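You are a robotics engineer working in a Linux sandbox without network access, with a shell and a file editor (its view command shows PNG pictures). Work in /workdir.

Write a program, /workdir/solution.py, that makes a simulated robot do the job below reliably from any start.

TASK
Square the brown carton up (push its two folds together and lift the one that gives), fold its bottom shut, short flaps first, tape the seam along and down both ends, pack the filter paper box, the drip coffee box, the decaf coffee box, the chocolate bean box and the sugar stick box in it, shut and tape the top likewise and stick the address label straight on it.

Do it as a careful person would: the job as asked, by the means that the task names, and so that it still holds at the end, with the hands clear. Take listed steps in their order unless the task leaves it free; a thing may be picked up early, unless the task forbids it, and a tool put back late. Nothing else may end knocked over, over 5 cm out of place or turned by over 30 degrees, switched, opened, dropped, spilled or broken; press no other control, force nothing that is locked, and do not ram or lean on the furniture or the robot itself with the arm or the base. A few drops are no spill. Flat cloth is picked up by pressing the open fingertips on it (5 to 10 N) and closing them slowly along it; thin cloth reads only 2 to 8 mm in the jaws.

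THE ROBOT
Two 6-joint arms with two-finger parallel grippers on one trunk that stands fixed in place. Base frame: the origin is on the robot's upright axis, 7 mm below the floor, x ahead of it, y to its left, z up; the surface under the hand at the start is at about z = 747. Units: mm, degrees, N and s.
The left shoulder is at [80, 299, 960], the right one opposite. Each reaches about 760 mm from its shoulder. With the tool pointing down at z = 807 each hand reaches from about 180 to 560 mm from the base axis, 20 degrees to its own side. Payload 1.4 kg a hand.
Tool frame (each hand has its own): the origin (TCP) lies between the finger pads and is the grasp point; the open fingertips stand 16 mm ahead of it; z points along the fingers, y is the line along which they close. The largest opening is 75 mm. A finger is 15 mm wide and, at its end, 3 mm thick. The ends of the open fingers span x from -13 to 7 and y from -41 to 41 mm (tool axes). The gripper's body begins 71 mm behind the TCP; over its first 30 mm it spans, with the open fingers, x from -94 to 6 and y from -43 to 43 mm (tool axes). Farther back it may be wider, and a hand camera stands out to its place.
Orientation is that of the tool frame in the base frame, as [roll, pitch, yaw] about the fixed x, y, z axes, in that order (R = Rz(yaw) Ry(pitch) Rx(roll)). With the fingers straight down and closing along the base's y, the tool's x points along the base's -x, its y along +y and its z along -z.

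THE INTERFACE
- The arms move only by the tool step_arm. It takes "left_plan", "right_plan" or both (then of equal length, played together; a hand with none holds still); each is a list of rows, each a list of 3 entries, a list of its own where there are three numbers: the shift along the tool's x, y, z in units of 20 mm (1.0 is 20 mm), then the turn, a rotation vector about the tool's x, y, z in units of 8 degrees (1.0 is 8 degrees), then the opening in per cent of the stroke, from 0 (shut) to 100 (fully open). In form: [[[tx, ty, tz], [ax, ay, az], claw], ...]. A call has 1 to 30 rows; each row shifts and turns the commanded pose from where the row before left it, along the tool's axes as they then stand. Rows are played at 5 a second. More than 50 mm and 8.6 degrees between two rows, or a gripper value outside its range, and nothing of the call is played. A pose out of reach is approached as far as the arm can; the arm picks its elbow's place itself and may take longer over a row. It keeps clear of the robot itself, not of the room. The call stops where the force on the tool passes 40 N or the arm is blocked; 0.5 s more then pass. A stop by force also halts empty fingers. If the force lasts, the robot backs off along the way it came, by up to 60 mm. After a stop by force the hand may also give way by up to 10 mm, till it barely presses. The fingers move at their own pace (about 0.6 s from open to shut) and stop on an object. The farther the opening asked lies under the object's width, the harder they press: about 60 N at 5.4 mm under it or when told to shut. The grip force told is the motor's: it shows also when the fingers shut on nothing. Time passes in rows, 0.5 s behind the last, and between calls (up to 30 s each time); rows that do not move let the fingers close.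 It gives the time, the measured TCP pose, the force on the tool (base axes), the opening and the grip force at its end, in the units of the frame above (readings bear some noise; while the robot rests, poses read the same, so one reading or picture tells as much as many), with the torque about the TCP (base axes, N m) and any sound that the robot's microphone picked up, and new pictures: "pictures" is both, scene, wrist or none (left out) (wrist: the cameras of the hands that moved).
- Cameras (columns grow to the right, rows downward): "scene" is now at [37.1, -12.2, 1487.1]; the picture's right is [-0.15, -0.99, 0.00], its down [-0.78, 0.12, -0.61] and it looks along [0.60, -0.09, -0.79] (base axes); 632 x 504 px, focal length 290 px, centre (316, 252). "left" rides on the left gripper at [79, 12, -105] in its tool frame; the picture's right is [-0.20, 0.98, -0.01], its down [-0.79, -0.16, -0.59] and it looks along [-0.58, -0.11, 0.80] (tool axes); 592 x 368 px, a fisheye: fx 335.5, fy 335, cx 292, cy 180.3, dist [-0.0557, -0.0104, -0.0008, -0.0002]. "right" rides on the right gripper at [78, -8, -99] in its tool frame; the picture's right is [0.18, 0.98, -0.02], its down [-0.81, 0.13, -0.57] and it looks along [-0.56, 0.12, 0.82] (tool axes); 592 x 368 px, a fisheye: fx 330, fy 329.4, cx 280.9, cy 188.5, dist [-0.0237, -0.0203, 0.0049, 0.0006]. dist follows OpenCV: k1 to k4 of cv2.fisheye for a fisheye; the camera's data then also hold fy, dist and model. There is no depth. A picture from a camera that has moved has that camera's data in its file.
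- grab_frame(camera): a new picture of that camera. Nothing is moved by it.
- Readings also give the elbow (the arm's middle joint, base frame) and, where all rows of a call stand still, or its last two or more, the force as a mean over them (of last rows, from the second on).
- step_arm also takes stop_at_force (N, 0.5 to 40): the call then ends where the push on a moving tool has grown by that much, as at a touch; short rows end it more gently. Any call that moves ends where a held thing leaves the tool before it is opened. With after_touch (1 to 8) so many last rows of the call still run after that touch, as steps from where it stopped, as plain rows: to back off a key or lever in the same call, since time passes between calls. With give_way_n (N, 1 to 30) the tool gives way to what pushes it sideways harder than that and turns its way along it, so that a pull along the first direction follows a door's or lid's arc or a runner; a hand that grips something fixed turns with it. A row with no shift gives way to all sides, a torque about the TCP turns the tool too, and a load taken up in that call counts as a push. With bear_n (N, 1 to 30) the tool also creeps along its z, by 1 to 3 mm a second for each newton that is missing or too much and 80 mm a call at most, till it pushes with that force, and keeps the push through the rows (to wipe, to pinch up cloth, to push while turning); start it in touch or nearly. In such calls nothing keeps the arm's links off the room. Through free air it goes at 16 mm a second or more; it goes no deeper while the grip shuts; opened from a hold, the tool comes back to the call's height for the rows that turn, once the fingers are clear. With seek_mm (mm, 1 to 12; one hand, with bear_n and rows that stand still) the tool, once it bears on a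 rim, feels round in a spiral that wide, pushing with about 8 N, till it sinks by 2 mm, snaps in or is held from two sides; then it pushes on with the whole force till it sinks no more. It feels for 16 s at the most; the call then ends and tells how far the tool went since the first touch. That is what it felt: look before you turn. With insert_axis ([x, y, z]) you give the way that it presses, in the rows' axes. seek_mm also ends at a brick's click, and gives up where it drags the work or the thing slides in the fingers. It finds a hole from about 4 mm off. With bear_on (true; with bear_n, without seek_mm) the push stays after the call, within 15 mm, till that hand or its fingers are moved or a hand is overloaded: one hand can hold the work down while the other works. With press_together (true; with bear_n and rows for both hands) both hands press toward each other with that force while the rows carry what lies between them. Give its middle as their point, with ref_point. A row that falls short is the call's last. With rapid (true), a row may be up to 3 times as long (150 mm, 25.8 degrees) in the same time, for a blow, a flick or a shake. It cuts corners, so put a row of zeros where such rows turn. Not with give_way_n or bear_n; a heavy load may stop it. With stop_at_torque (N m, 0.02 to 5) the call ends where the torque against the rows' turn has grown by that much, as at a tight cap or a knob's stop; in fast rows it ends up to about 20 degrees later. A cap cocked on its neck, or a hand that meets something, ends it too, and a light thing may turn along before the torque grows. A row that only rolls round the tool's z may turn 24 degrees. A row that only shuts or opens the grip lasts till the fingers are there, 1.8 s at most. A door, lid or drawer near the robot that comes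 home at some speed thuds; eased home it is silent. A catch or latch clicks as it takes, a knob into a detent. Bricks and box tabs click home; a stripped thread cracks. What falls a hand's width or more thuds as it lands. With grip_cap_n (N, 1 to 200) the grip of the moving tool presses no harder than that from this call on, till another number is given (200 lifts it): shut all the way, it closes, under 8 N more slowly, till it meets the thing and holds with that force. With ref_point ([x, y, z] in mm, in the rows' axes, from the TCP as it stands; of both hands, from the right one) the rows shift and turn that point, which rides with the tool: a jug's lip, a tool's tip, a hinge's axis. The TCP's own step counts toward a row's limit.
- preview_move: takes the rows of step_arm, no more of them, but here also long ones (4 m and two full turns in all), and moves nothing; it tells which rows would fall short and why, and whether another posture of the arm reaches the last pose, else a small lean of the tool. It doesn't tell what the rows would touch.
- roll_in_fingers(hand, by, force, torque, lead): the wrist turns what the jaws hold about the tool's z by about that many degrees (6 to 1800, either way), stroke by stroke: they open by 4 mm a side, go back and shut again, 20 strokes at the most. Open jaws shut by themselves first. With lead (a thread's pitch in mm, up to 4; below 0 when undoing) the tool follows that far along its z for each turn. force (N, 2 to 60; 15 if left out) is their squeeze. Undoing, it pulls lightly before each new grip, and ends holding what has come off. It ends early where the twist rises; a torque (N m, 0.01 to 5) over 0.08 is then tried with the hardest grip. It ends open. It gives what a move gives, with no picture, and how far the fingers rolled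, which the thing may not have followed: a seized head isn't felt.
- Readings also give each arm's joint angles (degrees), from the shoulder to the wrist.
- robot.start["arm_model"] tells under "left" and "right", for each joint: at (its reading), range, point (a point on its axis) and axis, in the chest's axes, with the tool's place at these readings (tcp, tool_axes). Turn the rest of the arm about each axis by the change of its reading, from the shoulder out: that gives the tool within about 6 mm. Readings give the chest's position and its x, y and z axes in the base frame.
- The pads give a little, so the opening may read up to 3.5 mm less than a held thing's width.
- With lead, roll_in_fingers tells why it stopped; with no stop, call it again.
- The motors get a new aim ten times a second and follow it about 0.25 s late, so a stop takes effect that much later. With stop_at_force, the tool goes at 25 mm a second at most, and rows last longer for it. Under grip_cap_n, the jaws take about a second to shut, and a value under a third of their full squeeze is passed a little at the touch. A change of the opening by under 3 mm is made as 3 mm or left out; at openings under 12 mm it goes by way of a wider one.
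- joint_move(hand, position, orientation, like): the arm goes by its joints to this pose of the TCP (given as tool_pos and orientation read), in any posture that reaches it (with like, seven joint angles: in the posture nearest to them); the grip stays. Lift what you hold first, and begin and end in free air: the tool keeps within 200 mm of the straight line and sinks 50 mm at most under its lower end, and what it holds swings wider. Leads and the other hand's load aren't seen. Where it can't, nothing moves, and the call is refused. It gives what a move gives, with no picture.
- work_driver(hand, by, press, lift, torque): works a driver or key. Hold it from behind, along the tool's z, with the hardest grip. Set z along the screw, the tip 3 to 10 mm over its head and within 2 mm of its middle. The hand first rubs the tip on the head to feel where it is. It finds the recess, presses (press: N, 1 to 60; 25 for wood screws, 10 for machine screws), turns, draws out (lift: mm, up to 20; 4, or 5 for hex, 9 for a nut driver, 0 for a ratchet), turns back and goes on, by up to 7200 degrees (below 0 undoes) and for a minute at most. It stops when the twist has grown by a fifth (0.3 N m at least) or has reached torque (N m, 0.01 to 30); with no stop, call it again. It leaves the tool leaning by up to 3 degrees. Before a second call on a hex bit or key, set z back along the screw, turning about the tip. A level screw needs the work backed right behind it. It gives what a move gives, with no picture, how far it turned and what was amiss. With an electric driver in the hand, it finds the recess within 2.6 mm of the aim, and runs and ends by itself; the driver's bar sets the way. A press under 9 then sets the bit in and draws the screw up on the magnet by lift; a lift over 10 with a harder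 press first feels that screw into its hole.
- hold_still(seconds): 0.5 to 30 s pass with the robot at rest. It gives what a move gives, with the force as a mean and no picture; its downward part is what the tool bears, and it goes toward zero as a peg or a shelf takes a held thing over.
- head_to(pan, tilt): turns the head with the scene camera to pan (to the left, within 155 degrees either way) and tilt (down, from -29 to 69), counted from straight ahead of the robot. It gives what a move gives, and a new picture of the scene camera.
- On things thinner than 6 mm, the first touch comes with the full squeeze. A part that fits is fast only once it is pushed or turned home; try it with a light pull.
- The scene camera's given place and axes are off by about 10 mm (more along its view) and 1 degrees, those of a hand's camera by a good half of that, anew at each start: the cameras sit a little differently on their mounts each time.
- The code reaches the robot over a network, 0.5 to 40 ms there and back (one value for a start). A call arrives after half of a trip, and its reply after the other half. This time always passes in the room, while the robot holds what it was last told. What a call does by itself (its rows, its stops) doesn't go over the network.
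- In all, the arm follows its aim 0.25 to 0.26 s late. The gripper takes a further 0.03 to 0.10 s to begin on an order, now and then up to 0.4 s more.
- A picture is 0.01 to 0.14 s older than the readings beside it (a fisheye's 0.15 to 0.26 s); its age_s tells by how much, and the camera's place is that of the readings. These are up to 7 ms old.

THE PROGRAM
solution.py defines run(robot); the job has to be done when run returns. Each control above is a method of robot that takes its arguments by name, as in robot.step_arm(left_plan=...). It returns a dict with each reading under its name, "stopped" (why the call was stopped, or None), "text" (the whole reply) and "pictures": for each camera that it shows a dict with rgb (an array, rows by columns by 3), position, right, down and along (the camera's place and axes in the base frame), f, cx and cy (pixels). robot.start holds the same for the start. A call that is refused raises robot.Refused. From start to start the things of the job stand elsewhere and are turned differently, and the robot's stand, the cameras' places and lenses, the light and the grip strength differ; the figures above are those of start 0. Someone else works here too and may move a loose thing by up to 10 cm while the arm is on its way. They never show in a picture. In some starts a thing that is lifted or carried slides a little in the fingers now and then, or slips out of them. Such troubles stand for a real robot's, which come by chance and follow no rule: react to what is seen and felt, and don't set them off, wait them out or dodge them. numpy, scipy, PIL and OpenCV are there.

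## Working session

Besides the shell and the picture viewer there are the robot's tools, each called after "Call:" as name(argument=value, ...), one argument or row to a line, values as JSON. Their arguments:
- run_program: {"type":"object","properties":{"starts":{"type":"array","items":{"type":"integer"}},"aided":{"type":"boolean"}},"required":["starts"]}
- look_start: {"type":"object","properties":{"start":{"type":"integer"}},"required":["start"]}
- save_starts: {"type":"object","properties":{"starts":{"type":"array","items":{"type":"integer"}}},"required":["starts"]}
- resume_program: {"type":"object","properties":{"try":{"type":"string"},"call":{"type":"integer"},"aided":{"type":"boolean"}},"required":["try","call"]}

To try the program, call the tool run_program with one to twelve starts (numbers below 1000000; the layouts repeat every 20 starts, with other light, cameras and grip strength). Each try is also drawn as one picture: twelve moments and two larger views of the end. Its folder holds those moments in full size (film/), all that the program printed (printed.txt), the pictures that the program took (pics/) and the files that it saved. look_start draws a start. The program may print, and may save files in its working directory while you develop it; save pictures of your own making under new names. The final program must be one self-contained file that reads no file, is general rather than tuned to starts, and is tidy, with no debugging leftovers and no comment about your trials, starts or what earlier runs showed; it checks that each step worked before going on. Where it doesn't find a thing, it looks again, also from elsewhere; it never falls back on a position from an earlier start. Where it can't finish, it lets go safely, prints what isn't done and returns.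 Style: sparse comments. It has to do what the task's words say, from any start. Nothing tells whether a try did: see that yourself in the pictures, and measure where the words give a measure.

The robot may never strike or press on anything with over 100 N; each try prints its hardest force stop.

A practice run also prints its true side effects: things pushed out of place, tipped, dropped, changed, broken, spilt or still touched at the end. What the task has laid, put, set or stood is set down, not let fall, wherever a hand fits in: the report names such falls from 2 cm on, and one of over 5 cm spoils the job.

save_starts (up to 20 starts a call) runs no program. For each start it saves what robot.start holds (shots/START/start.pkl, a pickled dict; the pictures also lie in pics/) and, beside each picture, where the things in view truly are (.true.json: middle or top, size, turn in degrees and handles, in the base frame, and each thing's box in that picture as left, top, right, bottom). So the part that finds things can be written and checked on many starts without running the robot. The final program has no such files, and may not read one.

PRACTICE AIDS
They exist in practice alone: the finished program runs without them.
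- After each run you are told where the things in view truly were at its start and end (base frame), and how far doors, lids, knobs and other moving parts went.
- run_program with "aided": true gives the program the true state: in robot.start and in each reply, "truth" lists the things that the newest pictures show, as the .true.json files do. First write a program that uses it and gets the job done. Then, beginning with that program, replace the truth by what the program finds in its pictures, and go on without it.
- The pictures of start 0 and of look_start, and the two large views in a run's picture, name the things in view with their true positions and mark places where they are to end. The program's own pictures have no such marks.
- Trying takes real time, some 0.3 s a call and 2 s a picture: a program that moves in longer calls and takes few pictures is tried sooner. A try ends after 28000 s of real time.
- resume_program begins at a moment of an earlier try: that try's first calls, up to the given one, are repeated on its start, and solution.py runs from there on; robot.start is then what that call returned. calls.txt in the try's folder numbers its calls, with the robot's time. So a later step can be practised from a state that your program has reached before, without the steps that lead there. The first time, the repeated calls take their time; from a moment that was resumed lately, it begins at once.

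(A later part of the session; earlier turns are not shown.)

```bash
cd /workdir && cat src/move.py && cat src/fold.py
```

```text
BENCH = (462, 135, -2)


def spot(cell, x, y, yaw=0):
    return pose((x, y, cell.table), rz(yaw))


def together(cell, stages, **kw):
    return cell.move({h: [stage[h] for stage in stages] for h in HANDS}, **kw)


def slide_path(cell, goal):
    """Places on the way to goal: the fingertips skid across the walls, so the carton only turns or goes endways."""
    carton, start = cell.carton, cell.carton.place
    shift = goal[:3, 3] - start[:3, 3]
    balls = moved(inv(start), carton.block.balls(25))
    balls, solids = balls[balls[:, 2] < 45], cell.solids("carton", "table")

    def places(v):
        bend = start[:3, 3] + rz(v[0]) @ vec(0, v[1], 0)
        end = bend + rz(v[2])[:, 1] * np.dot(goal[:3, 3] - bend, rz(v[2])[:, 1])
        return [start, pose(start[:3, 3], rz(v[0])), pose(bend, rz(v[0])), pose(bend, rz(v[2])), pose(end, rz(v[2])),
                pose(end, goal[:3, :3])]

    def score(v):
        way = places(v)
        cost = sum(np.dot(gap(A, B), (0.05, 0.15)) for A, B in zip(way, way[1:])) + max(gap(way[-1], goal)[0] - 3, 0)
        between = np.vstack([moved(blend(A, B, s), balls) for A, B in zip(way, way[1:]) for s in (0.5, 1)])
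        stray = abs(way[2][1, 3] - 70) - max(90, abs(start[1, 3] - 70))
        return -cost - 4 * max(tight - solids.room(between), 0) - 2 * max(stray, 0)

    tight = min(10, solids.room(moved(start, balls)), solids.room(moved(goal, balls)))
    straight = np.clip(wrap(math.degrees(math.atan2(shift[1], shift[0])) - 90, 180), -30, 30)
    seeds = [(straight, 0, straight), (heading(start), 0, heading(goal))]
    return places(search(score, (-30, -200, -30), (30, 200, 30), samples=60, seeds=seeds)[1])


def slide_grip(cell, hand, path):
    s, height = side(hand), 100 if cell.carton.turns == 1 else 80
    balls, solids = hand_balls(68), cell.solids("carton")
    own = Solids([cell.carton.at(np.eye(4)).block])

    def grip(v):
        R = ry(-v[1]) @ axes(rx(-s * abs(v[0])) @ -UP, x=(0, v[0], 0))
        return tip((0, s * (LONG / 2 + 2), height), R)

    def score(v):
        H = grip(v)
        poses = [C @ H for C in path] + [C @ pose((0, 25 * s, 0)) @ H for C in (path[0], path[-1])]
        return min([5 * own.room(moved(H, balls[18:]))] + [ease(hand, T, balls, solids) for T in poses])

    value, v = search(score, (-80, -10), (80, 30), enough=35, samples=40)
    if value < 2:
        raise Trouble("the %s hand cannot get at the carton's end" % hand)
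    return grip(v)


def slide_carton(cell, goal, force=3):
    path = slide_path(cell, goal)
    grips = {h: slide_grip(cell, h, path) for h in HANDS}

    def stage(C, off=0, push=0):
        return {h: Goal(C @ pose((0, off * side(h), 0)) @ grips[h], 68, -push * side(h) * C[:3, 1]) for h in HANDS}

    for h in HANDS:
        cell.travel(h, stage(path[0], 25)[h].T, 68)
    confirm_carton(cell)
    fine = [blend(A, B, s) for A, B in zip(path, path[1:]) for s in np.linspace(0, 1, 2 + int(gap(A, B)[1] / 5))[1:]]
    together(cell, [stage(path[0]), stage(path[0], 0, force)] + [stage(C, 0, force) for C in fine], speed=50, dwell=2)
    together(cell, [stage(path[-1]), stage(path[-1], 25)], speed=50)
    set_carton(cell, cell.carton.at(path[-1]))


def roll_path(cell, before, after, steps, lift=14):
    """Poses of the carton's body on a quarter roll, just clear of the table."""
    corners = np.array([[x, 0, z] for x in (-WIDE / 2, WIDE / 2) for z in before.ends])
    way = [blend(before.body, after.body, s) for s in np.linspace(0, 1, steps + 1)]
    return [before.body] + [raised(T, cell.table + lift - apply(T, corners)[:, 2].min()) for T in way] + [after.body]


def hug_way(hand, path, spin, most):
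    """Tool poses that keep the open fingertips on an end wall, level enough not to skid."""
    flat = axes((0, -side(hand), 0), x=UP) @ rz(spin)
    free = np.minimum(vec(WIDE / 2 - 15, 0, HIGH / 2 - 14) - np.abs(flat[:, 1]) * 27, (64, 0, 25))
    touch = vec(0, side(hand) * LONG / 2, 0) + np.clip(path[0][2, :3] + path[-1][2, :3], -1, 1) * free
    corner = vec(7 if most < 0 else -3, 0, 16)
    way = []
    for K in path:
        R = K[:3, :3] @ flat
        rise = -R[2, 0] * np.sign(most)
        tilt = min(abs(most), math.degrees(math.asin(0.23 / max(rise, -2.5 * rise, 0.23))))
        way.append(pose(apply(K, touch), R @ ry(math.copysign(tilt, most))) @ pose(-corner))
    return way


def hug_grip(cell, hand, before, after):
    path, balls, solids = roll_path(cell, before, after, 4), hand_balls(50), cell.solids("carton")

    def score(v):
        way = hug_way(hand, path, *v)
        value = 45 - np.abs(np.diff([solve_arm(hand, T)[0] for T in way], axis=0)).max() / 2
        for T in [way[0] @ pose((0, 0, -18)), way[-1] @ pose((0, 0, -18))] + way:
            value = min(value, ease(hand, T, balls, solids))
            if value < -110:
                break
        return value

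    return search(score, (0, -35), (360, 24), enough=25, samples=120)


def hug_plan(cell, before):
    """Where a quarter roll between both hands can end, and how they hold the carton for it."""
    best = 1, None
    for ahead in ((20, 45, 0) if before.turns == 0 else (40, 65, 20)):
        after = before.at(before.place @ pose((ahead, 0, 0)), 1)
        value, grips = cell.solids("carton", "table").room(after.block.balls()) - 8, {}
        for h in HANDS[::-1]:
            if value > best[0]:
                own, grips[h] = hug_grip(cell, h, before, after)
                value = min(value, own)
        if value > best[0]:
            best = value, (after, grips)
        if value > 10:
            break
    note('hug', before.place[:2, 3].round(), round(heading(before.place)), round(best[0]))
    return best


def hug_carton(cell, after, grips, force=6):
    path = roll_path(cell, cell.carton, after, 12)
    ways = {h: hug_way(h, path, *grips[h]) for h in HANDS}

    def stage(i, off=0, push=0):
        return {h: Goal(ways[h][i] @ pose((0, 0, -off)), 50, -push * side(h) * path[i][:3, 1]) for h in HANDS}

    for h in HANDS:
        cell.travel(h, stage(0, 18)[h].T, 50)
    confirm_carton(cell)
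    together(cell, [stage(0), stage(0, 0, force)], speed=40, dwell=2)
    together(cell, [stage(i, 0, force) for i in range(1, len(path))], speed=60, dwell=3)
    together(cell, [stage(-1), stage(-1, 18)], speed=40)
    set_carton(cell, after)


def flap_way(hand, path, turns, across, tilt, slip):
    """Tool poses that pinch a short flap at the lying carton's near mouth; at the end it pivots in the fingers."""
    point = ry(180 - 90 * turns) @ vec(across, side(hand) * (LONG - BOARD) / 2, HIGH / 2 + FLAP - 18)
    rolled = np.r_[0, np.linspace(0, 90, len(path) - 2), 90]
    return [K @ pose(point, ry(270 - 90 * turns - tilt - max(a + slip - 90, 0)) @ DOWN) for K, a in zip(path, rolled)]


def flap_grip(cell, hand, before, after):
    path, balls, solids = roll_path(cell, before, after, 4, 4), hand_balls(30), cell.solids("carton")

    def score(v):
        way = flap_way(hand, path, before.turns, *v)
        way += [way[i] @ pose((0, 0, -50)) for i in (0, -1)]
        return min([15] + [ease(hand, T, balls, solids) for T in way]) - v[2] / 3

    return search(score, (-20, 45, 0), (35, 88, 22), enough=14, samples=30)


def stand_plan(cell, before):
    options = []
    for x in (410, 380):
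        after = before.at(spot(cell, x, before.place[1, 3]), 1)
        options += [(*flap_grip(cell, h, before, after), h, after) for h in HANDS]
    value, v, hand, after = max(options, key=lambda o: o[0])
    note('stand', hand, round(value), v)
    return value + 8, (after, hand, v) if value > -4 else None


def stand_carton(cell, after, hand, v):
    way = flap_way(hand, roll_path(cell, cell.carton, after, 12, 4), cell.carton.turns, *v)
    cell.travel(hand, way[0] @ pose((0, 0, -50)), 30)
    confirm_carton(cell)
    cell.go(hand, way[0], speed=60)
    cell.settle(hand)
    cell.grip(hand, 0, grip_cap_n=15)
    cell.move({hand: way[1:11]}, speed=60)
    cell.move({hand: way[11:] + [Goal(way[-1], push=-5 * UP)]}, speed=40, dwell=2, grip_cap_n=6)
    cell.go(hand, way[-1])
    cell.grip(hand, 24)
    cell.go(hand, way[-1] @ pose((0, 0, -50)), speed=60)
    set_carton(cell, after)


ROLLING_SPOTS = ([(410, 90, 8), (390, 60, 6), (420, 120, 10), (370, 100, 10), (430, 40, 3)],
                 [(430, 65, 4), (425, 40, 1), (430, 90, 7), (420, 15, -2), (405, 65, 4)], [(490, 60, 3), (470, 90, 0)])


def roll_carton(cell, turns):
    """Rolls the carton on, away from the robot, till it has made so many quarter turns."""
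    for _ in range(9):
        cell.rest()
        carton = see_carton(cell)
        if carton.turns == turns:
            return
        if carton.turns > turns:
            break
        plan, roll = (stand_plan, stand_carton) if carton.turns == 2 else (hug_plan, hug_carton)
        way = plan(cell, carton)[1]
        if way:
            roll(cell, *way)
            continue
        places = (spot(cell, *s) for s in ROLLING_SPOTS[carton.turns])
        slide_carton(cell, best_of(places, lambda place: plan(cell, carton.at(place))[0], 8))
    raise Trouble("the carton does not come to stand the right way up")


def carrying_grip(cell, hand, places):
    flap = inv(cell.carton.place) @ cell.carton.hinge(90 * side(hand)) @ vec(0, 0, FLAP - 16, 1)
    balls, solids = hand_balls(56), cell.solids("carton")

    def grip(tilt):
        return pose(flap[:3], ry(-tilt) @ DOWN)

    def score(tilt):
        return min(ease(hand, raised(P @ grip(tilt), z), balls, solids) for P in places for z in (0, 50))

    return grip(best_of((15, 25, 5, 35, 45), score, 20))


def carry_carton(cell, goal):
    """Carries the open carton by its two upright short flaps."""
    start = cell.carton.place
    grips = {h: carrying_grip(cell, h, (start, goal)) for h in HANDS}

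    def stage(C, z=0, width=None):
        return {h: Goal(raised(C @ grips[h], z), width) for h in HANDS}

    for h in HANDS:
        cell.travel(h, stage(start, 50)[h].T, 56)
    confirm_carton(cell)
    together(cell, [stage(start)], speed=50)
    together(cell, [stage(start, 0, 0)], dwell=7, grip_cap_n=12)
    together(cell, [stage(start, 8), stage(goal, 8), stage(goal, 2)], speed=50)
    cell.settle(*HANDS, within=2.5, tries=2)
    together(cell, [stage(goal, 2, 30)] * 3 + [stage(goal, 50)], speed=60)
    set_carton(cell, cell.carton.at(goal))


def to_bench(cell, good=lambda: False):
    bench = spot(cell, *BENCH)
    for _ in range(4):
        cell.rest()
        carton = see_carton(cell)
        if np.all(np.less(gap(carton.place, bench), (7, 2.5))) or good():
            return
        (carry_carton if carton.flaps[carton.turns // 2].max() < 20 else slide_carton)(cell, bench)
    cell.rest()
    see_carton(cell)


def apart(stage, balls=PALM):
    """The room between the two arms at these goals."""
    left, right = (arm_balls(h, solve_arm(h, stage[h].T)[0], balls, whole=True) for h in HANDS)
    return Solids([], left).room(right)


def squaring_stage(flat, v, angle, force=0, off=0, dip=None):
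    """Fingertips at the two folds when the carton has opened by angle; the right fold is the one that rises."""
    shift = v[0] * np.interp(angle, (30, 90), (0, 1))
    left = vec(v[1], LONG / 2 - 1.5 + shift + off, np.interp(angle, (20, 45), (0, 3)))
    right = vec(v[1], shift - LONG / 2 - off, 1) + rx(-angle) @ vec(0, -150, 0)
    push = force * flat[:3, :3] @ (unit(left - right) if dip is None else rx(-dip)[:, 1])
    leans = (rx(-35) @ ry(-v[2]) @ rz(v[3]),
             rx(np.interp(angle, (20, 90), (-18, v[4]))) @ ry(-np.interp(angle, (30, 135), v[5:7])) @ rz(v[7]))
    return {h: Goal(flat @ tip(p, R @ DOWN), 0, f) for h, p, R, f in zip(HANDS, (left, right), leans, (-push * (1, 1, 0), push))}


def squaring_plan(cell, flat):
    solids, fist, others = cell.solids("carton", "table"), hand_balls(0), cell.solids("carton", "table", "trunk")
    usual = vec(np.clip(ROLLING_SPOTS[0][0][1] - flat[1, 3], -130, 0), 0, 10, 0, -35, 15, 25, 0)

    def score(v):
        stages = [squaring_stage(flat, v, 0, off=13)] + [squaring_stage(flat, v, a) for a in (45, 90, 136)]
        poses = [(h, s[h].T) for s in stages[:3] for h in HANDS] + [("right", stages[3]["right"].T)]
        poses += [(h, raised(stages[0][h].T, 50)) for h in HANDS]
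        value = min([15, apart(stages[2]) - 30] + [ease(h, T, fist, solids) for h, T in poses])
        value = min(value, others.room(Carton(flat @ pose((0, v[0], 0))).block.balls(60)) - 20)
        return value - np.dot(np.abs(v - usual), (0.01, 0.08, 0.04, 0.02, 0.06, 0.04, 0.04, 0.04))

    return search(score, (-200, -25, -5, -30, -35, -5, 5, -30), (40, 25, 35, 30, -15, 35, 50, 30), 14.9, 40, [usual])


def squaring_spot(cell):
    """A place for the flat carton from which it opens onto the rolling spot, with room beside the tape gun."""
    places = (spot(cell, *ROLLING_SPOTS[0][0]) @ pose((0, y, 0)) for y in range(20, 200, 10))
    return best_of(places, lambda flat: Solids(cell.blocks["gun"]).room(flat_block(flat).balls(20)), 55)


def dragging_touch(cell, hand, places):
    balls, solids = hand_balls(40)[8:], cell.solids("carton")
    usual = vec(0, 110 * side(hand) - 75, -20 * side(hand), 10)

    def touch(v):
        return tip((*v[:2], 11), slant(v[2], v[3], v[2])) @ pose((-7, 0, 0))

    def score(v):
        poses = [raised(P @ touch(v), z) for P in places for z in (0, 30)]
        return min([20, cell.inland(poses[0][:3, 3]) - 10] + [ease(hand, T, balls, solids) for T in poses]) - np.abs(v - usual).sum() / 30

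    return touch(search(score, usual - (110, 40, 40, 5), usual + (110, 60, 40, 35), 19, 60, [usual])[1])


def drag_flat(cell, goal, force=8):
    start = cell.flat
    touches = {h: dragging_touch(cell, h, (start, goal)) for h in HANDS}

    def stage(share, z=0, press=0, pull=0):
        return {h: Goal(raised(blend(start, goal, share) @ H, z), 40, pull * unit((goal @ H - start @ H)[:3, 3]) - press * UP)
                for h, H in touches.items()}

    for h in HANDS:
        cell.travel(h, stage(0, 30)[h].T, 40)
    confirm_carton(cell)
    together(cell, [stage(0), stage(0, 0, force)] + [stage(s, 0, force, 0.4 * force) for s in (0, 0.25, 0.5, 0.75, 1)], speed=45, dwell=2)
    show(cell, 'dragged')
    together(cell, [stage(1, 0, force), stage(1), stage(1, 30)], speed=60)
    cell.flat, cell.blocks["carton"] = goal, [flat_block(goal)]


def square_up(cell, force=26):
    flat = cell.flat
    value, v = squaring_plan(cell, flat)
    note('square', round(value), v.round())
    if value < -3:
        raise Trouble("the hands cannot get at the carton's folds")
    start = squaring_stage(flat, v, 0, off=13)
    for h in HANDS:
        cell.travel(h, raised(start[h].T, 50), 0)
    confirm_carton(cell)
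    cell.settle(*HANDS)
    cell.move({h: [g.T, Goal(g.T, push=-3 * UP)] for h, g in start.items()}, speed=60, dwell=2)
    floor = {h: cell.at(h)[2, 3] - start[h].T[2, 3] + (h == "right") for h in HANDS}
    note(floor)

    def stage(*a, **kw):
        goals = squaring_stage(flat, v, *a, **kw)
        for h in HANDS:
            goals[h].T = raised(goals[h].T, floor[h])
        return goals

    together(cell, [stage(*a) for a in ((0, 0), (0, 7), (10, 9), (10, force))], speed=30, dwell=2)
    show(cell, 'open')
    together(cell, [stage(*a) for a in ((15, force - 4), (22, force - 7), (30, 15), (45, 10), (60, 7), (75, 5), (90, 4))], speed=40)
    show(cell, '90')
    cell.move({"right": stage(95, 7, dip=72)["right"]}, dwell=2)
    cell.move({"left": [stage(90, off=3)["left"], raised(stage(90, off=30)["left"].T, 50)]}, speed=60)
    set_carton(cell, Carton(flat @ pose((0, v[0], 0))))
    cell.rest("left")
    cell.move({"right": [stage(*a, dip=75)["right"] for a in ((110, 6), (120, 5), (130, 4.5), (136, 4))]}, speed=40, dwell=15)
    show(cell, 'over', 'right')
    back = [stage(*a, dip=75)["right"] for a in ((125, 2), (110, 1), (100, 0))]
    cell.move({"right": back + [raised(back[-1].T, 35)]}, speed=40)


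def flap_stroke(cell, hand, bearing, touch, width, style, last, usual, low, high):
    """A function that gives the goal for pushing a flap at some angle; style(v, angle) turns the hand."""
    hinge, solids, balls = cell.carton.hinge(bearing), cell.solids("carton"), hand_balls(width)

    def goal(v, angle, force=0):
        face = hinge @ pose((0, 0, 0), ry(-angle))
        return Goal(tip(apply(face, touch), cell.carton.place[:3, :3] @ style(v, angle)), width, -force * face[:3, 0])

    def score(v):
        return min([25] + [ease(hand, goal(v, a).T, balls, solids) for a in np.linspace(-25, last, 5)]) - np.abs(v - usual).sum() / 10

    value, v = search(score, low, high, 24.9, 20, [usual])
    note('flap', bearing, round(value), v.round())
    if value < 0:
        raise Trouble("the %s hand cannot get at the carton's flap" % hand)
    return lambda *a: goal(v, *a)


def short_stroke(cell, hand, last):
    def style(v, angle):
        tilt = np.interp(angle, (0, 110, 170), (v[2], 35, 12))
        return ry(-v[0]) @ axes(rx(-side(hand) * tilt) @ -UP, x=(0, side(hand), 0)) @ rz(v[1])

    return flap_stroke(cell, hand, 90 * side(hand), (6, 0, 55), 0, style, last, (12, 0, 55), (-5, -20, 40), (14, 20, 60))


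def long_strokes(cell):
    def near(v, angle):
        return ry(-np.interp(angle, (50, 90), v)) @ DOWN

    def far(v, angle):
        return ry(np.interp(angle, (0, 90), v[:2])) @ axes(rx(-v[2]) @ -UP, x=(0, 1, 0)) @ rz(v[3])

    tilt = 75 if cell.carton.turns == 3 else 64
    return {"left": flap_stroke(cell, "left", 0, (5, -5, 58), 0, far, 92, (-8, 15, 50, 0), (-10, -5, 30, -30), (5, 20, 60, 30)),
            "right": flap_stroke(cell, "right", 180, (3, 0, 60), 60, near, 92, (tilt, 60), (55, 40), (80, 70))}


def push_flaps(cell, strokes, *steps, **kw):
    cell.move({h: [stroke(*step) for step in steps] for h, stroke in strokes.items()}, **kw)


def fold_short_flaps(cell, last):
    strokes = {h: short_stroke(cell, h, last) for h in HANDS}
    for h in HANDS:
        cell.travel(h, strokes[h](-22).T, 0)
    confirm_carton(cell)
    cell.settle(*HANDS)
    push_flaps(cell, strokes, (0,), *[(a, min(5, 1 + a / 25)) for a in np.linspace(15, last, 9)], speed=45, dwell=25)
    show(cell, 'short')
    push_flaps(cell, strokes, (last - 20, 2), *[(a,) for a in np.linspace(last - 45, -25, 5)], speed=70)
    cell.carton.flaps[cell.carton.turns // 2, 0] = min(90, 0.58 * last)


def tuck_short_flaps(cell, near):
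    """The short flaps spring up: the left hand's sloping edge holds both down till the near long flap covers them."""
    rim, solids, fist = cell.carton.rim, cell.solids("carton"), hand_balls(0)

    def sole(v, z):
        return rim @ pose((26, 0, z), rz(v[0]) @ ry(-v[1])) @ tip((0, -58, 0), axes(rx(-38.3) @ -UP, x=(0, -1, 0)))

    value, v = search(lambda v: min([20] + [ease("left", sole(v, z), fist, solids) for z in (0, 95)]) - np.abs(v).sum() / 4,
                      (-12, -5), (12, 8), 19.9, 20, [(0, 0)])
    note('sole', round(value), v)
    cell.travel("right", near(-22).T, 60)
    cell.travel("left", sole(v, 95), 0)
    cell.settle(*HANDS)
    cell.move({"left": [sole(v, 45), Goal(sole(v, 20), push=-3 * UP), Goal(sole(v, 0), push=-6 * UP)]}, speed=40, dwell=2)
    show(cell, 'sole')
    for angle, force in ((0, 0), (10, 3), (25, 4), (48, 4)):
        together(cell, [{"left": Goal(sole(v, 0), push=-6 * UP - 0.6 * force * rim[:3, 0]), "right": near(angle, force)}], speed=40, dwell=1)
        show(cell, 'near%d' % angle)
    cell.go("left", sole(v, 95), speed=60)
    show(cell, 'out')


def fold_flaps(cell):
    top = cell.carton.turns == 3
    fold_short_flaps(cell, 102 if top else 170)
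    cell.rest()
    see_carton(cell)
    strokes = long_strokes(cell)
    if top:
        near = strokes["right"]
        tuck_short_flaps(cell, near)
        strokes["right"] = lambda angle, force=4: near(max(angle, 48), force)
    else:
        cell.travel("right", strokes["right"](-22).T, 60)
    cell.travel("left", strokes["left"](-22).T, 0)
    push_flaps(cell, strokes, (0,), (10, 3), (25, 5), (45, 5), (70, 5), (92, 6), speed=40, dwell=25)
    show(cell, 'long')
    push_flaps(cell, long_strokes(cell), (70, 2), (45,), (15,), (-22,), speed=70)
    cell.carton.flaps[int(top), 1] = 55
    set_carton(cell, cell.carton)
```

```bash
cd /workdir && cat src/tape.py && cat src/label.py && cat exp/common.py exp/full.py mk.sh
```

```text
GUN_GRIPS = {"right": pose((-47, -18, 0), ry(-15) @ DOWN), "left": pose((-74, -18, 0), ry(-7))}
STEADY = 14.0
MEETING = pose((350, -20, 1170), rz(-3) @ ry(15) @ rx(82))


def hold_gun(cell, hand, grip):
    cell.gun_grip = grip
    cell.hold(hand, "gun", moved(inv(grip), GUN_BALLS), GUN_WEIGHT, apply(inv(grip), GUN_MIDDLE))


def grip_gun(cell, hand):
    cell.settle(hand)
    cell.grip(hand, 0, grip_cap_n=200)
    if not 17 < cell.opening(hand) < 27:
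        cell.grip(hand, 45)
        raise Trouble("the %s hand missed the tape gun's handle" % hand)


def pick_gun(cell):
    G = see_gun(cell)
    cell.travel("right", raised(G @ GUN_GRIPS["right"], 70), 45, dwell=1)
    found = find_gun_in(cell, cell.look("right"), G)
    check_unmoved("tape gun", G, found)
    T = found @ GUN_GRIPS["right"]
    cell.move({"right": [raised(T, 45), T]}, speed=60)
    grip_gun(cell, "right")
    hold_gun(cell, "right", GUN_GRIPS["right"])
    del cell.blocks["gun"]
    cell.go("right", raised(T, 100), speed=60)


def pass_gun(cell, giver, taker):
    cell.travel(giver, MEETING @ cell.gun_grip, speed=120)
    cell.settle(giver)
    cell.travel(taker, MEETING @ GUN_GRIPS[taker] @ pose((0, 0, -75)), 45)
    G = see_held_gun(cell, giver)
    cell.go(taker, G @ GUN_GRIPS[taker] @ pose((0, 0, -45)), speed=100)
    cell.go(taker, G @ GUN_GRIPS[taker], speed=40)
    grip_gun(cell, taker)
    cell.hold(giver)
    hold_gun(cell, taker, GUN_GRIPS[taker])
    cell.move({h: cell.aim(h) for h in HANDS}, dwell=1)
    cell.grip(giver, 45)
    cell.go(giver, pose(-70 * side(giver) * G[:3, 2]) @ cell.aim(giver), speed=60)
    hold_gun(cell, taker, inv(see_held_gun(cell, taker)) @ cell.at(taker))
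    cell.rest(giver)


def return_gun(cell):
    T = cell.gun_home @ cell.gun_grip
    cell.travel("right", raised(T, 90), speed=120)
    cell.go("right", raised(T, 12), speed=60)
    cell.settle("right")
    cell.move({"right": [T, Goal(T, push=-5 * UP, at=cell.arms["right"].load[1])]}, speed=30, dwell=2)
    cell.hold("right")
    cell.go("right", T)
    cell.grip("right", 45)
    cell.blocks["gun"] = gun_blocks(cell.gun_home)
    cell.go("right", raised(T, 70), speed=80)


class Roller:
    """Leads the tape gun's roller over the carton; s runs along the seam from its middle, z up from the lid."""

    def __init__(self, cell, grip):
        self.cell, self.grip, self.seam = cell, grip, cell.carton.rim @ pose((0, 0, 0), rz(-90))
        self.nose = apply(inv(grip), ROLLER)
        self.drag, self.found = np.zeros(3), np.zeros(3)

    def tool(self, s, z, lean):
        return self.seam @ pose((s, 0, z), ry(lean) @ axes((0, 1, 0), x=-UP)) @ pose(-ROLLER) @ self.grip

    def goal(self, s, z, lean, push):
        return Goal(self.tool(s, z, lean), push=self.seam[:3, :3] @ push, at=self.nose)

    def lead(self, s, z, lean, press=(0, 0, 0), within=4):
        """Presses as asked, wherever the board proves to be; the other ways it adds pull till the roller is there."""
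        free, T = np.equal(press, 0), self.tool(s, z, lean)
        self.drag[~free] = 0
        J = jacobian("left", solve_arm("left", T)[0])
        J = self.seam[:3, :3].T @ (J[:3] + np.cross(J[3:].T, T[:3, :3] @ self.nose / 1000).T)
        give = (1000 * J / np.degrees(STIFFNESS) @ J.T)[np.ix_(free, free)]
        for _ in range(6):
            aim = vec(s, 0, z) + self.found
            self.cell.move({"left": self.goal(aim[0], aim[2], lean, press + self.drag)}, speed=40, dwell=1)
            error = aim - apply(inv(self.seam) @ self.cell.at("left"), self.nose)
            note((s, z), -error.round(), self.drag.round(1), self.found.round(), np.round(self.cell.last["left_force"]))
            self.found[~free] -= error[~free]
            if np.abs(self.found).max() > 22:
                break
            if np.abs(error[free]).max() >= within:
                self.drag[free] += np.clip(0.7 * np.linalg.solve(give, error[free]), -1.2, 1.2)
            elif np.abs(error[~free]).sum() < 3:
                return
        if np.abs(error).max() > within + 14 or np.abs(self.found).max() > 22:
            raise Trouble("the tape gun's roller has lost its way on the carton")

    def wall(self, s, heights, lean):
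        """Rolls along an end wall, harder each time till the tape is heard to run."""
        for force in (4.5, 6.5, 8.5):
            before = self.cell.heard.count("rip")
            for z in heights:
                self.lead(s, z, lean, (-math.copysign(force, s), 0, 0), 6)
            if self.cell.heard.count("rip") > before:
                return
        raise Trouble("the tape does not take on the carton's end")


def steadying_hold(cell, roller, least):
    """The gun's lean at the last wall, and where the right fingertips can bear on the lid across the left arm."""
    end, balls, options = LONG / 2 + ROLLER_RADIUS, np.vstack([hand_balls(22), moved(inv(roller.grip), GUN_BALLS)]), []
    for lean in range(60, 101, 5):
        goals = [roller.goal(end + ds, z, lean, (f, 0, 0))
                 for ds, z, f in ((-21, 14, 0), (5, 14, 0), (0, -14, -5), (3, -48, -5))]
        value = min(ease("left", g.T, balls, cell.solids("carton", "gun")) for g in goals)
        if value > 8:
            real = [arm_balls("left", solve_arm("left", g.T)[0], balls[24:], whole=True) for g in goals]
            told = [arm_balls("left", cell.arms["left"].strained(g), PALM, whole=True) for g in goals]
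            options.append((lean, 3 * value, Solids([], np.vstack(real)), Solids([], np.vstack(told))))
    if not options:
        return None
    rim, fist = cell.carton.rim, hand_balls(0)
    lid = Solids([Block(raised(rim, -50), (WIDE, LONG, 100))])

    def plan(v):
        return options[min(int(v[0]), len(options) - 1)], rim @ tip((v[1], v[2], 0), slant(*v[3:]))

    def score(v):
        (_, value, real, told), T = plan(v)
        q, margin = solve_arm("right", T)
        if margin < 0:
            return margin - 100
        pressing = cell.arms["right"].strained(Goal(T, push=-STEADY * UP))
        return min(value, 10 * margin, 10 * lid.room(moved(T, fist[16:])),
                   real.room(arm_balls("right", q, fist, whole=True)) + 15,
                   *(told.room(arm_balls("right", p, PALM, whole=True)) for p in (q, pressing)))

    value, v = search(score, (0, -60, -80, -40, 0, -180), (len(options), 60, 90, 140, 70, 180), 50, 1500)
    note('steady', round(value), plan(v)[0][0], v)
    return (plan(v)[0][0], plan(v)[1]) if value > least else None


def hold_lid(cell, y, z, width, force=0):
    return Goal(cell.carton.rim @ tip((0, y, z), axes(rx(50) @ -UP, x=(0, -1, 0))), width, -force * UP)


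def run_tape(cell):
    roller, end, top = Roller(cell, cell.gun_grip), LONG / 2 + ROLLER_RADIUS, ROLLER_RADIUS
    hold = steadying_hold(cell, roller, 28)
    if hold is None:
        raise Trouble("the arms cannot tape the carton where it stands")
    lean, steady = hold
    cell.travel("left", roller.tool(-end - 35, -48, 5), speed=120)
    cell.travel("right", hold_lid(cell, -40, 70, 70).T, 70)
    confirm_carton(cell)
    cell.move({"right": [hold_lid(cell, -40, *a) for a in ((40, 70), (25, 60, 8), (15, 50, 11), (3, 40, 18))]},
              speed=30, dwell=3)
    cell.carton.flaps[cell.carton.turns // 2] = 90
    set_carton(cell, cell.carton)
    cell.heard.clear()
    roller.lead(-end - 5, -48, 5)
    roller.wall(-end, (-48, -30, -12), 5)
    roller.lead(-end - 2, -5, 10, within=10)
    roller.lead(-end - 1, top + 6, 20)
    roller.lead(-end + 17, top + 6, 25)
    for s in (-end + 17, -85, -60):
        roller.lead(s, top, 28, (0, 0, -6), 8)
    cell.move({"right": [hold_lid(cell, -40, 3, 40), hold_lid(cell, -70, 50, 40)]}, speed=50)
    cell.rest("right")
    for s, share in ((0, 0.3), (55, 0.65), (85, 1), (end - 21, 1)):
        roller.lead(s, top, 28 + share * (lean - 28), (0, 0, -5.5), 10 if s < 90 else 5)
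    roller.lead(end - 21, top + 2, lean, within=10)
    cell.travel("right", raised(steady, 20), 0, speed=120)
    cell.move({"right": [steady, Goal(steady, push=-STEADY * UP)]}, speed=30, dwell=2)
    roller.lead(end + 5, top + 2, lean)
    roller.lead(end + 5, -10, lean)
    roller.wall(end, (-12, -30, -48), lean)
    note(len(cell.heard)); show(cell, 'wall')
    roller.lead(end + 6, -45, lean, within=8)
    cell.move({"right": [steady, raised(steady, 20)]}, speed=50)
    cell.rest("right")
    cell.move({"left": [roller.tool(end + 30, -40, 45), roller.tool(end + 60, -35, 10), roller.tool(end + 110, 0, 10)]},
              speed=60)


LABEL_SPOT = vec(-15, 0, 0)


def label_grip(bend, skew, flip):
    """The hand on the label's near edge, one finger above it and one below; the edge is bent up as the hand slopes."""
    R = ry(bend) @ rz(skew) @ axes((1, 0, 0), x=(0, math.copysign(1, flip), 0))
    return pose((7 - LABEL[0] / 2, -30 * math.sin(math.radians(skew)), 0), R) @ pose((0, 0, -9))


def label_plan(cell):
    balls, others = hand_balls(24), cell.solids("carton")
    solids, target = Solids(cell.solids("feeder").blocks + cell.blocks["feeder"][:1]), cell.carton.rim @ pose(LABEL_SPOT)

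    def score(v):
        taking, laying = label_grip(v[0], *v[2:]), label_grip(*v[1:])
        room = [ease("right", cell.label @ pose(p) @ taking, balls[8:], solids) for p in ((0, 0, 0), (-30, 0, 0), (-20, 0, 100))]
        room += [ease("right", target @ pose(p) @ laying, balls, others) - 15 for p in ((0, 0, 0), (18, 0, 90), (-35, 0, 10))]
        return min([10] + room) - abs(v[0] - 20) / 10 - abs(v[1] - 28) / 5 - abs(v[2]) / 15

    value, v = search(score, (5, 20, -70, -1), (65, 50, 70, 1), 9.8, 300)
    note('label plan', round(value), v)
    return v


def take_label(cell, grip):
    cell.travel("right", cell.label @ pose((-30, 0, 0)) @ grip, 24)
    cell.go("right", cell.label @ grip, speed=30)
    cell.settle("right")
    cell.grip("right", 0, grip_cap_n=25)
    cell.hold("right", "label", np.array([[0, 0, 60, 60]]))
    cell.move({"right": [cell.label @ pose(p) @ grip for p in ((-5, 0, 25), (-20, 0, 100))]}, speed=30)
    snap(cell, 'off')


def label_offset(cell, expected):
    """How the label lies shifted and turned from where it is expected."""
    view = cell.look()
    v, quality, _ = match([(view, weighed(filled(view, blobs(coloured(view, "sheet"), 100)), hidden(cell, view)),
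                            lambda v: [Block(expected @ pose((*v[:2], 0), rz(v[2])), LABEL).corners()])], (0, 0, 0), (12, 25, 25))
    note('  held label', v, round(quality, 2))
    return pose((*v[:2], 0), rz(v[2])) if quality > 0.6 else None


def pinning_hand(cell, target, beside):
    """How the left hand stands to press on the label, clear of the right one."""
    balls, solids = hand_balls(0), cell.solids("carton")

    def score(v):
        stages = [{"left": Goal(target @ tip((x, 0, z), slant(*v))), "right": Goal(beside)} for x in (-15, 42) for z in (0, 40)]
        room = [min(apart(s) - 35, 2 * apart(s, balls), ease("left", s["left"].T, balls, solids)) for s in stages]
        return min(20, *room) - v[1] / 10

    value, v = search(score, (-180, 0, -180), (30, 45, 180), 19, 200)
    note('pin', round(value), v)
    return slant(*v)


def lay_label(cell, bend, *style):
    grip = label_grip(bend, *style)
    cell.travel("right", cell.carton.rim @ pose(LABEL_SPOT + (0, 0, 85)) @ grip, speed=120)
    cell.settle("right")
    slip = label_offset(cell, cell.at("right") @ inv(label_grip(-9, *style)))
    if slip is None:
        cell.hold("right")
        raise Trouble("the label is not seen in the hand")
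    target = see_carton(cell).rim @ pose(LABEL_SPOT)

    def right(x, z):
        return target @ pose((x, 0, z)) @ inv(slip) @ grip

    def left(x, y, z=0, force=0):
        return Goal(target @ tip((x, y, z), pinning), 0, -force * UP)

    pinning = pinning_hand(cell, target, right(0, 4))
    snap(cell, 'over')
    cell.go("right", right(18, 68), speed=40)
    cell.settle("right")
    cell.move({"right": [right(6, 30), right(0, 5)]}, speed=30)
    cell.settle("right", within=2)
    snap(cell, 'laid')
    cell.hold("right")
    cell.travel("left", left(30, 0, 40).T, 0)
    cell.move({"left": [left(x, 0, *a) for x in (35, 12, -12) for a in ((12,), (0,), (0, 9), (0, 9), (0,), (12,))][:-2]}, speed=40, dwell=2)
    cell.label_laid = True
    snap(cell, 'pinned')
    cell.grip("right", 12)
    cell.go("right", right(-35, 12), speed=20)
    snap(cell, 'away')
    cell.move({"left": [left(-12, 0), left(-12, 0, 12), left(30, 0, 40)]}, speed=40)
    cell.rest()


def rub_label(cell):
    target = cell.carton.rim @ pose(LABEL_SPOT)

    def dab(x, z=0, force=0):
        return Goal(target @ tip((x, 0, z), slant(-25, 12, 0)), 44, -force * UP)

    cell.travel("left", dab(0, 20).T, 44)
    cell.move({"left": [dab(x, *a) for x in (0, 21, 42, -21, -42) for a in ((12,), (0,), (0, 9), (0, 9), (0,), (12,))]}, speed=50)
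    cell.rest()
    snap(cell, 'done')


def stick_label(cell):
    if not cell.label_laid:
        if not cell.holding["right"]:
            see_label(cell)
            see_carton(cell)
            bend, *cell.label_style = label_plan(cell)
            take_label(cell, label_grip(bend, *cell.label_style[1:]))
        lay_label(cell, *cell.label_style)
    rub_label(cell)
    found = label_offset(cell, see_carton(cell).rim @ pose(LABEL_SPOT))
    if found is None or abs(heading(found)) > 8:
        raise Trouble("the label is not seen straight on the carton")

import os, sys, json, pickle, re, traceback
np.set_printoptions(precision=1,suppress=True,linewidth=200)
START=int(re.search(r'start(\d+)',os.getcwd()).group(1)) if 'start' in os.getcwd() else -1
DRY='DRY' in os.environ
LOG=open('log.txt','w')
def note(*a):
    print(*a,file=LOG,flush=True)
KNOWN={}
def truth(r):
    T={t['name']:t for t in r.get('truth',[])}
    KNOWN.update(T)
    return T
def cstate(r):
    T=truth(r);s=''
    if 'brown carton' in T: c=T['brown carton'];s+='C%s y%g t%g '%(np.array(c['centre']).astype(int),c['yaw'],c['tilt'])
    for n,t in sorted(T.items()):
        if 'now' in t and abs(t['now'])>2.5 and 'carton' in n and not n.endswith('t wall'): s+=''.join(w[0] for w in n.split()[2:])+'=%.0f '%t['now']
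    return s
def show(R,tag,hands=HANDS):
    r=R.last
    s='%s t=%.0f '%(tag,r['time_s'])
    for h in ([hands] if isinstance(hands,str) else hands):
        s+='%s%s e%s F%s o%.0f '%(h[0],R.at(h)[:3,3].round().astype(int),(R.at(h)[:3,3]-R.aim(h)[:3,3]).round().astype(int),np.array(r[h+'_force']).round().astype(int),r[h+'_opening'])
    note(re.sub(r'\[ +','[',re.sub(r' +',' ',s)),cstate(R.call('grab_frame',camera='scene')))
_call=Rig.call
NCALL=[0]
def call(self,name,**kw):
    r=_call(self,name,**kw);NCALL[0]+=1;truth(r)
    if DRY: self.heard+=['rip','snap']
    extra=[l for l in r['text'].split('\n') if l and not re.match(r'(time_s|left_|right_|chest|head pan|left joints|right joints|stops so|stopped)',l) and 'mean' not in l and 'picture' not in l.lower()]
    if (extra or r['stopped']) and name!='grab_frame': note('  !call',NCALL[0],(r['stopped'] or '')[:90],*[e.replace('approached as far as the arm can','')[:130] for e in extra])
    return r
Rig.call=call
def where(): return ' '.join('%s:%d'%(f.name,f.lineno) for f in traceback.extract_tb(sys.exc_info()[2])[1:5])
def away(robot): robot.head_to(pan=150,tilt=-20)
def flat_(o):
    if isinstance(o,dict): return {k:flat_(v) for k,v in o.items()}
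    if isinstance(o,list): return [flat_(v) for v in o]
    if type(o).__name__ in ('Cell','Arm','Block','Carton','View'): return ('@',type(o).__name__,flat_({k:v for k,v in o.__dict__.items() if k not in('robot','last','rgb')}))
    return o
def back_(o):
    if isinstance(o,dict): return {k:back_(v) for k,v in o.items()}
    if isinstance(o,list): return [back_(v) for v in o]
    if isinstance(o,tuple) and len(o)==3 and isinstance(o[0],str) and o[0]=='@':
        c=globals()[o[1]];x=c.__new__(c);x.__dict__.update(back_(o[2]));return x
    return o
def checkpoint(R,name,**extra):
    pickle.dump(dict(cal=(ZERO,FOOTING),cell=flat_(R),known=KNOWN,n=NCALL[0],start=START,extra=flat_(extra)),open('ck_%s.pkl'%name,'wb'))
def resumed(robot,path):
    d=pickle.load(open(path,'rb'));R=back_(d['cell']);R.robot=robot;R.last=robot.start
    KNOWN.update(d['known']);NCALL[0]=d['n'];ZERO.update(d['cal'][0]);FOOTING.update(d['cal'][1])
    if DRY:
        for h in HANDS:
            T=inv(FOOTING[h])@R.arms[h].sent;robot.put(h,T[:3,3],Rotation.from_matrix(T[:3,:3]));robot.r[h+'_opening']=R.arms[h].width
        R.last=dict(robot.r)
    return R,back_(d['extra'])
def tpose(n):
    t=KNOWN[n];return pose(t['centre'],rz(t['yaw']))
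def bstate(R,name,F,h='left'):
    if DRY: return
    seen=name in truth(R.call('grab_frame',camera=h));t=KNOWN[name];D=inv(F)@tpose(name);note('   ',name[:5],D[:3,3].round(),round(wrap(heading(D),180)),'tilt',t['tilt'],'' if seen else 'UNSEEN')
def snap(R,tag):
    if DRY: return
    R.look('right');R.look();t=KNOWN['address label'];note(tag,NCALL[0],(R.at('right')[:3,3]-R.aim('right')[:3,3]).round(),np.round(R.last['right_force']),round(R.opening('right'),1),{k:v for k,v in t.items() if k not in('name','box','size')})
def cached_ready(R):
    d=pickle.load(open('/workdir/cal/%d.pkl'%(START%20),'rb'));R.head=d['head']
    for h in HANDS: ZERO[h],R.arms[h].mount,FOOTING[h]=d[h];R.arms[h].sent=FOOTING[h]@R.arms[h].sent
    for h in HANDS: R.go(h, chain(h, vec(*PARK))[-1], STROKE, joints=True, speed=200)
    R.__dict__.update(back_(pickle.load(open('/workdir/cal/%d_seen.pkl'%(START%20),'rb'))))
if DRY:
    Rig.at=lambda s,h:s.aim(h)
    Rig.joints=lambda s,h:s.arms[h].q
    Rig.opening=lambda s,h:s.arms[h].width or (getattr(s,'dry_width',22) if s.holding[h] in BOXES or sys._getframe(1).f_code.co_name=='take_box' else 22 if s.holding[h] or sys._getframe(1).f_code.co_name=='grip_gun' else 3)
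    if 'KEEP' not in os.environ:
        Rig.look=lambda *a,**k:None
        find_gun_in=lambda c,v,*a:c.gun_home
        find_label_in=lambda c,v,*a:c.label
        find_flat_in=lambda c,v:c.flat
        find_carton_in=lambda c,v,*a:c.carton
        find_box_in=lambda c,v,n:c.blocks[n][0]
        label_offset=lambda *a:np.eye(4)
        see_held_gun=lambda R,h:R.at(h)@inv(R.gun_grip)
else:
    _look=Rig.look
    def look(R,*a,**k):
        v=_look(R,*a,**k)
        if R.white: checkpoint(R,'v%d'%NCALL[0],view=v,png=cv2.imencode('.png',v.rgb)[1])
        return v
    Rig.look=look
    _see_carton=see_carton
    def see_carton(R):
        P0=R.carton.place;c=_see_carton(R);D=inv(P0)@c.place;s=''
        if 'brown carton' in KNOWN:
            t=KNOWN['brown carton'];yaw=wrap(t['yaw']+90,180)
            p=np.array(t['centre'])-rz(yaw)@ry(90*c.turns+90)@vec(77,3,0);s='err %s %d tilt %g'%((c.place[:2,3]-p[:2]).round(),round(heading(c.place)-yaw),t['tilt'])
        note('carton@%d'%NCALL[0],c.turns,c.place[:2,3].round(),round(heading(c.place)),'off',D[:2,3].round(),round(heading(D)),'shear',round(c.shear),c.flaps[c.turns//2].round(),s)
        return c
def run_steps(R,first=0,last=99,cached=False):
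    for i,(name,step) in enumerate(STEPS):
        if first<=i<=last:
            note('STEP',i,name,'call',NCALL[0],'t',round(R.last['time_s']),time.strftime('%H:%M'),'cpu',round(time.process_time()));checkpoint(R,'s%d'%i)
            if not persist(R,cached_ready if i==0 and (cached or DRY) else step,1 if DRY else TRIES): note('GAVE UP');break
    else: note('STEP',min(last+1,len(STEPS)),'END call',NCALL[0]);checkpoint(R,'s%d'%min(last+1,len(STEPS)))
TRIES=3
def run(robot):
    R=Cell(robot);truth(robot.start)
    try: run_steps(R)
    except Exception: note('CRASH',traceback.format_exc()[-900:])
    away(robot)
#!/bin/bash
cd /workdir; cat $(for f in $(cat src/ORDER); do echo src/$f.py; done) exp/common.py exp/$1.py > solution.py; python3 -m py_compile solution.py; python3 dry.py $2; date +%H:%M
```

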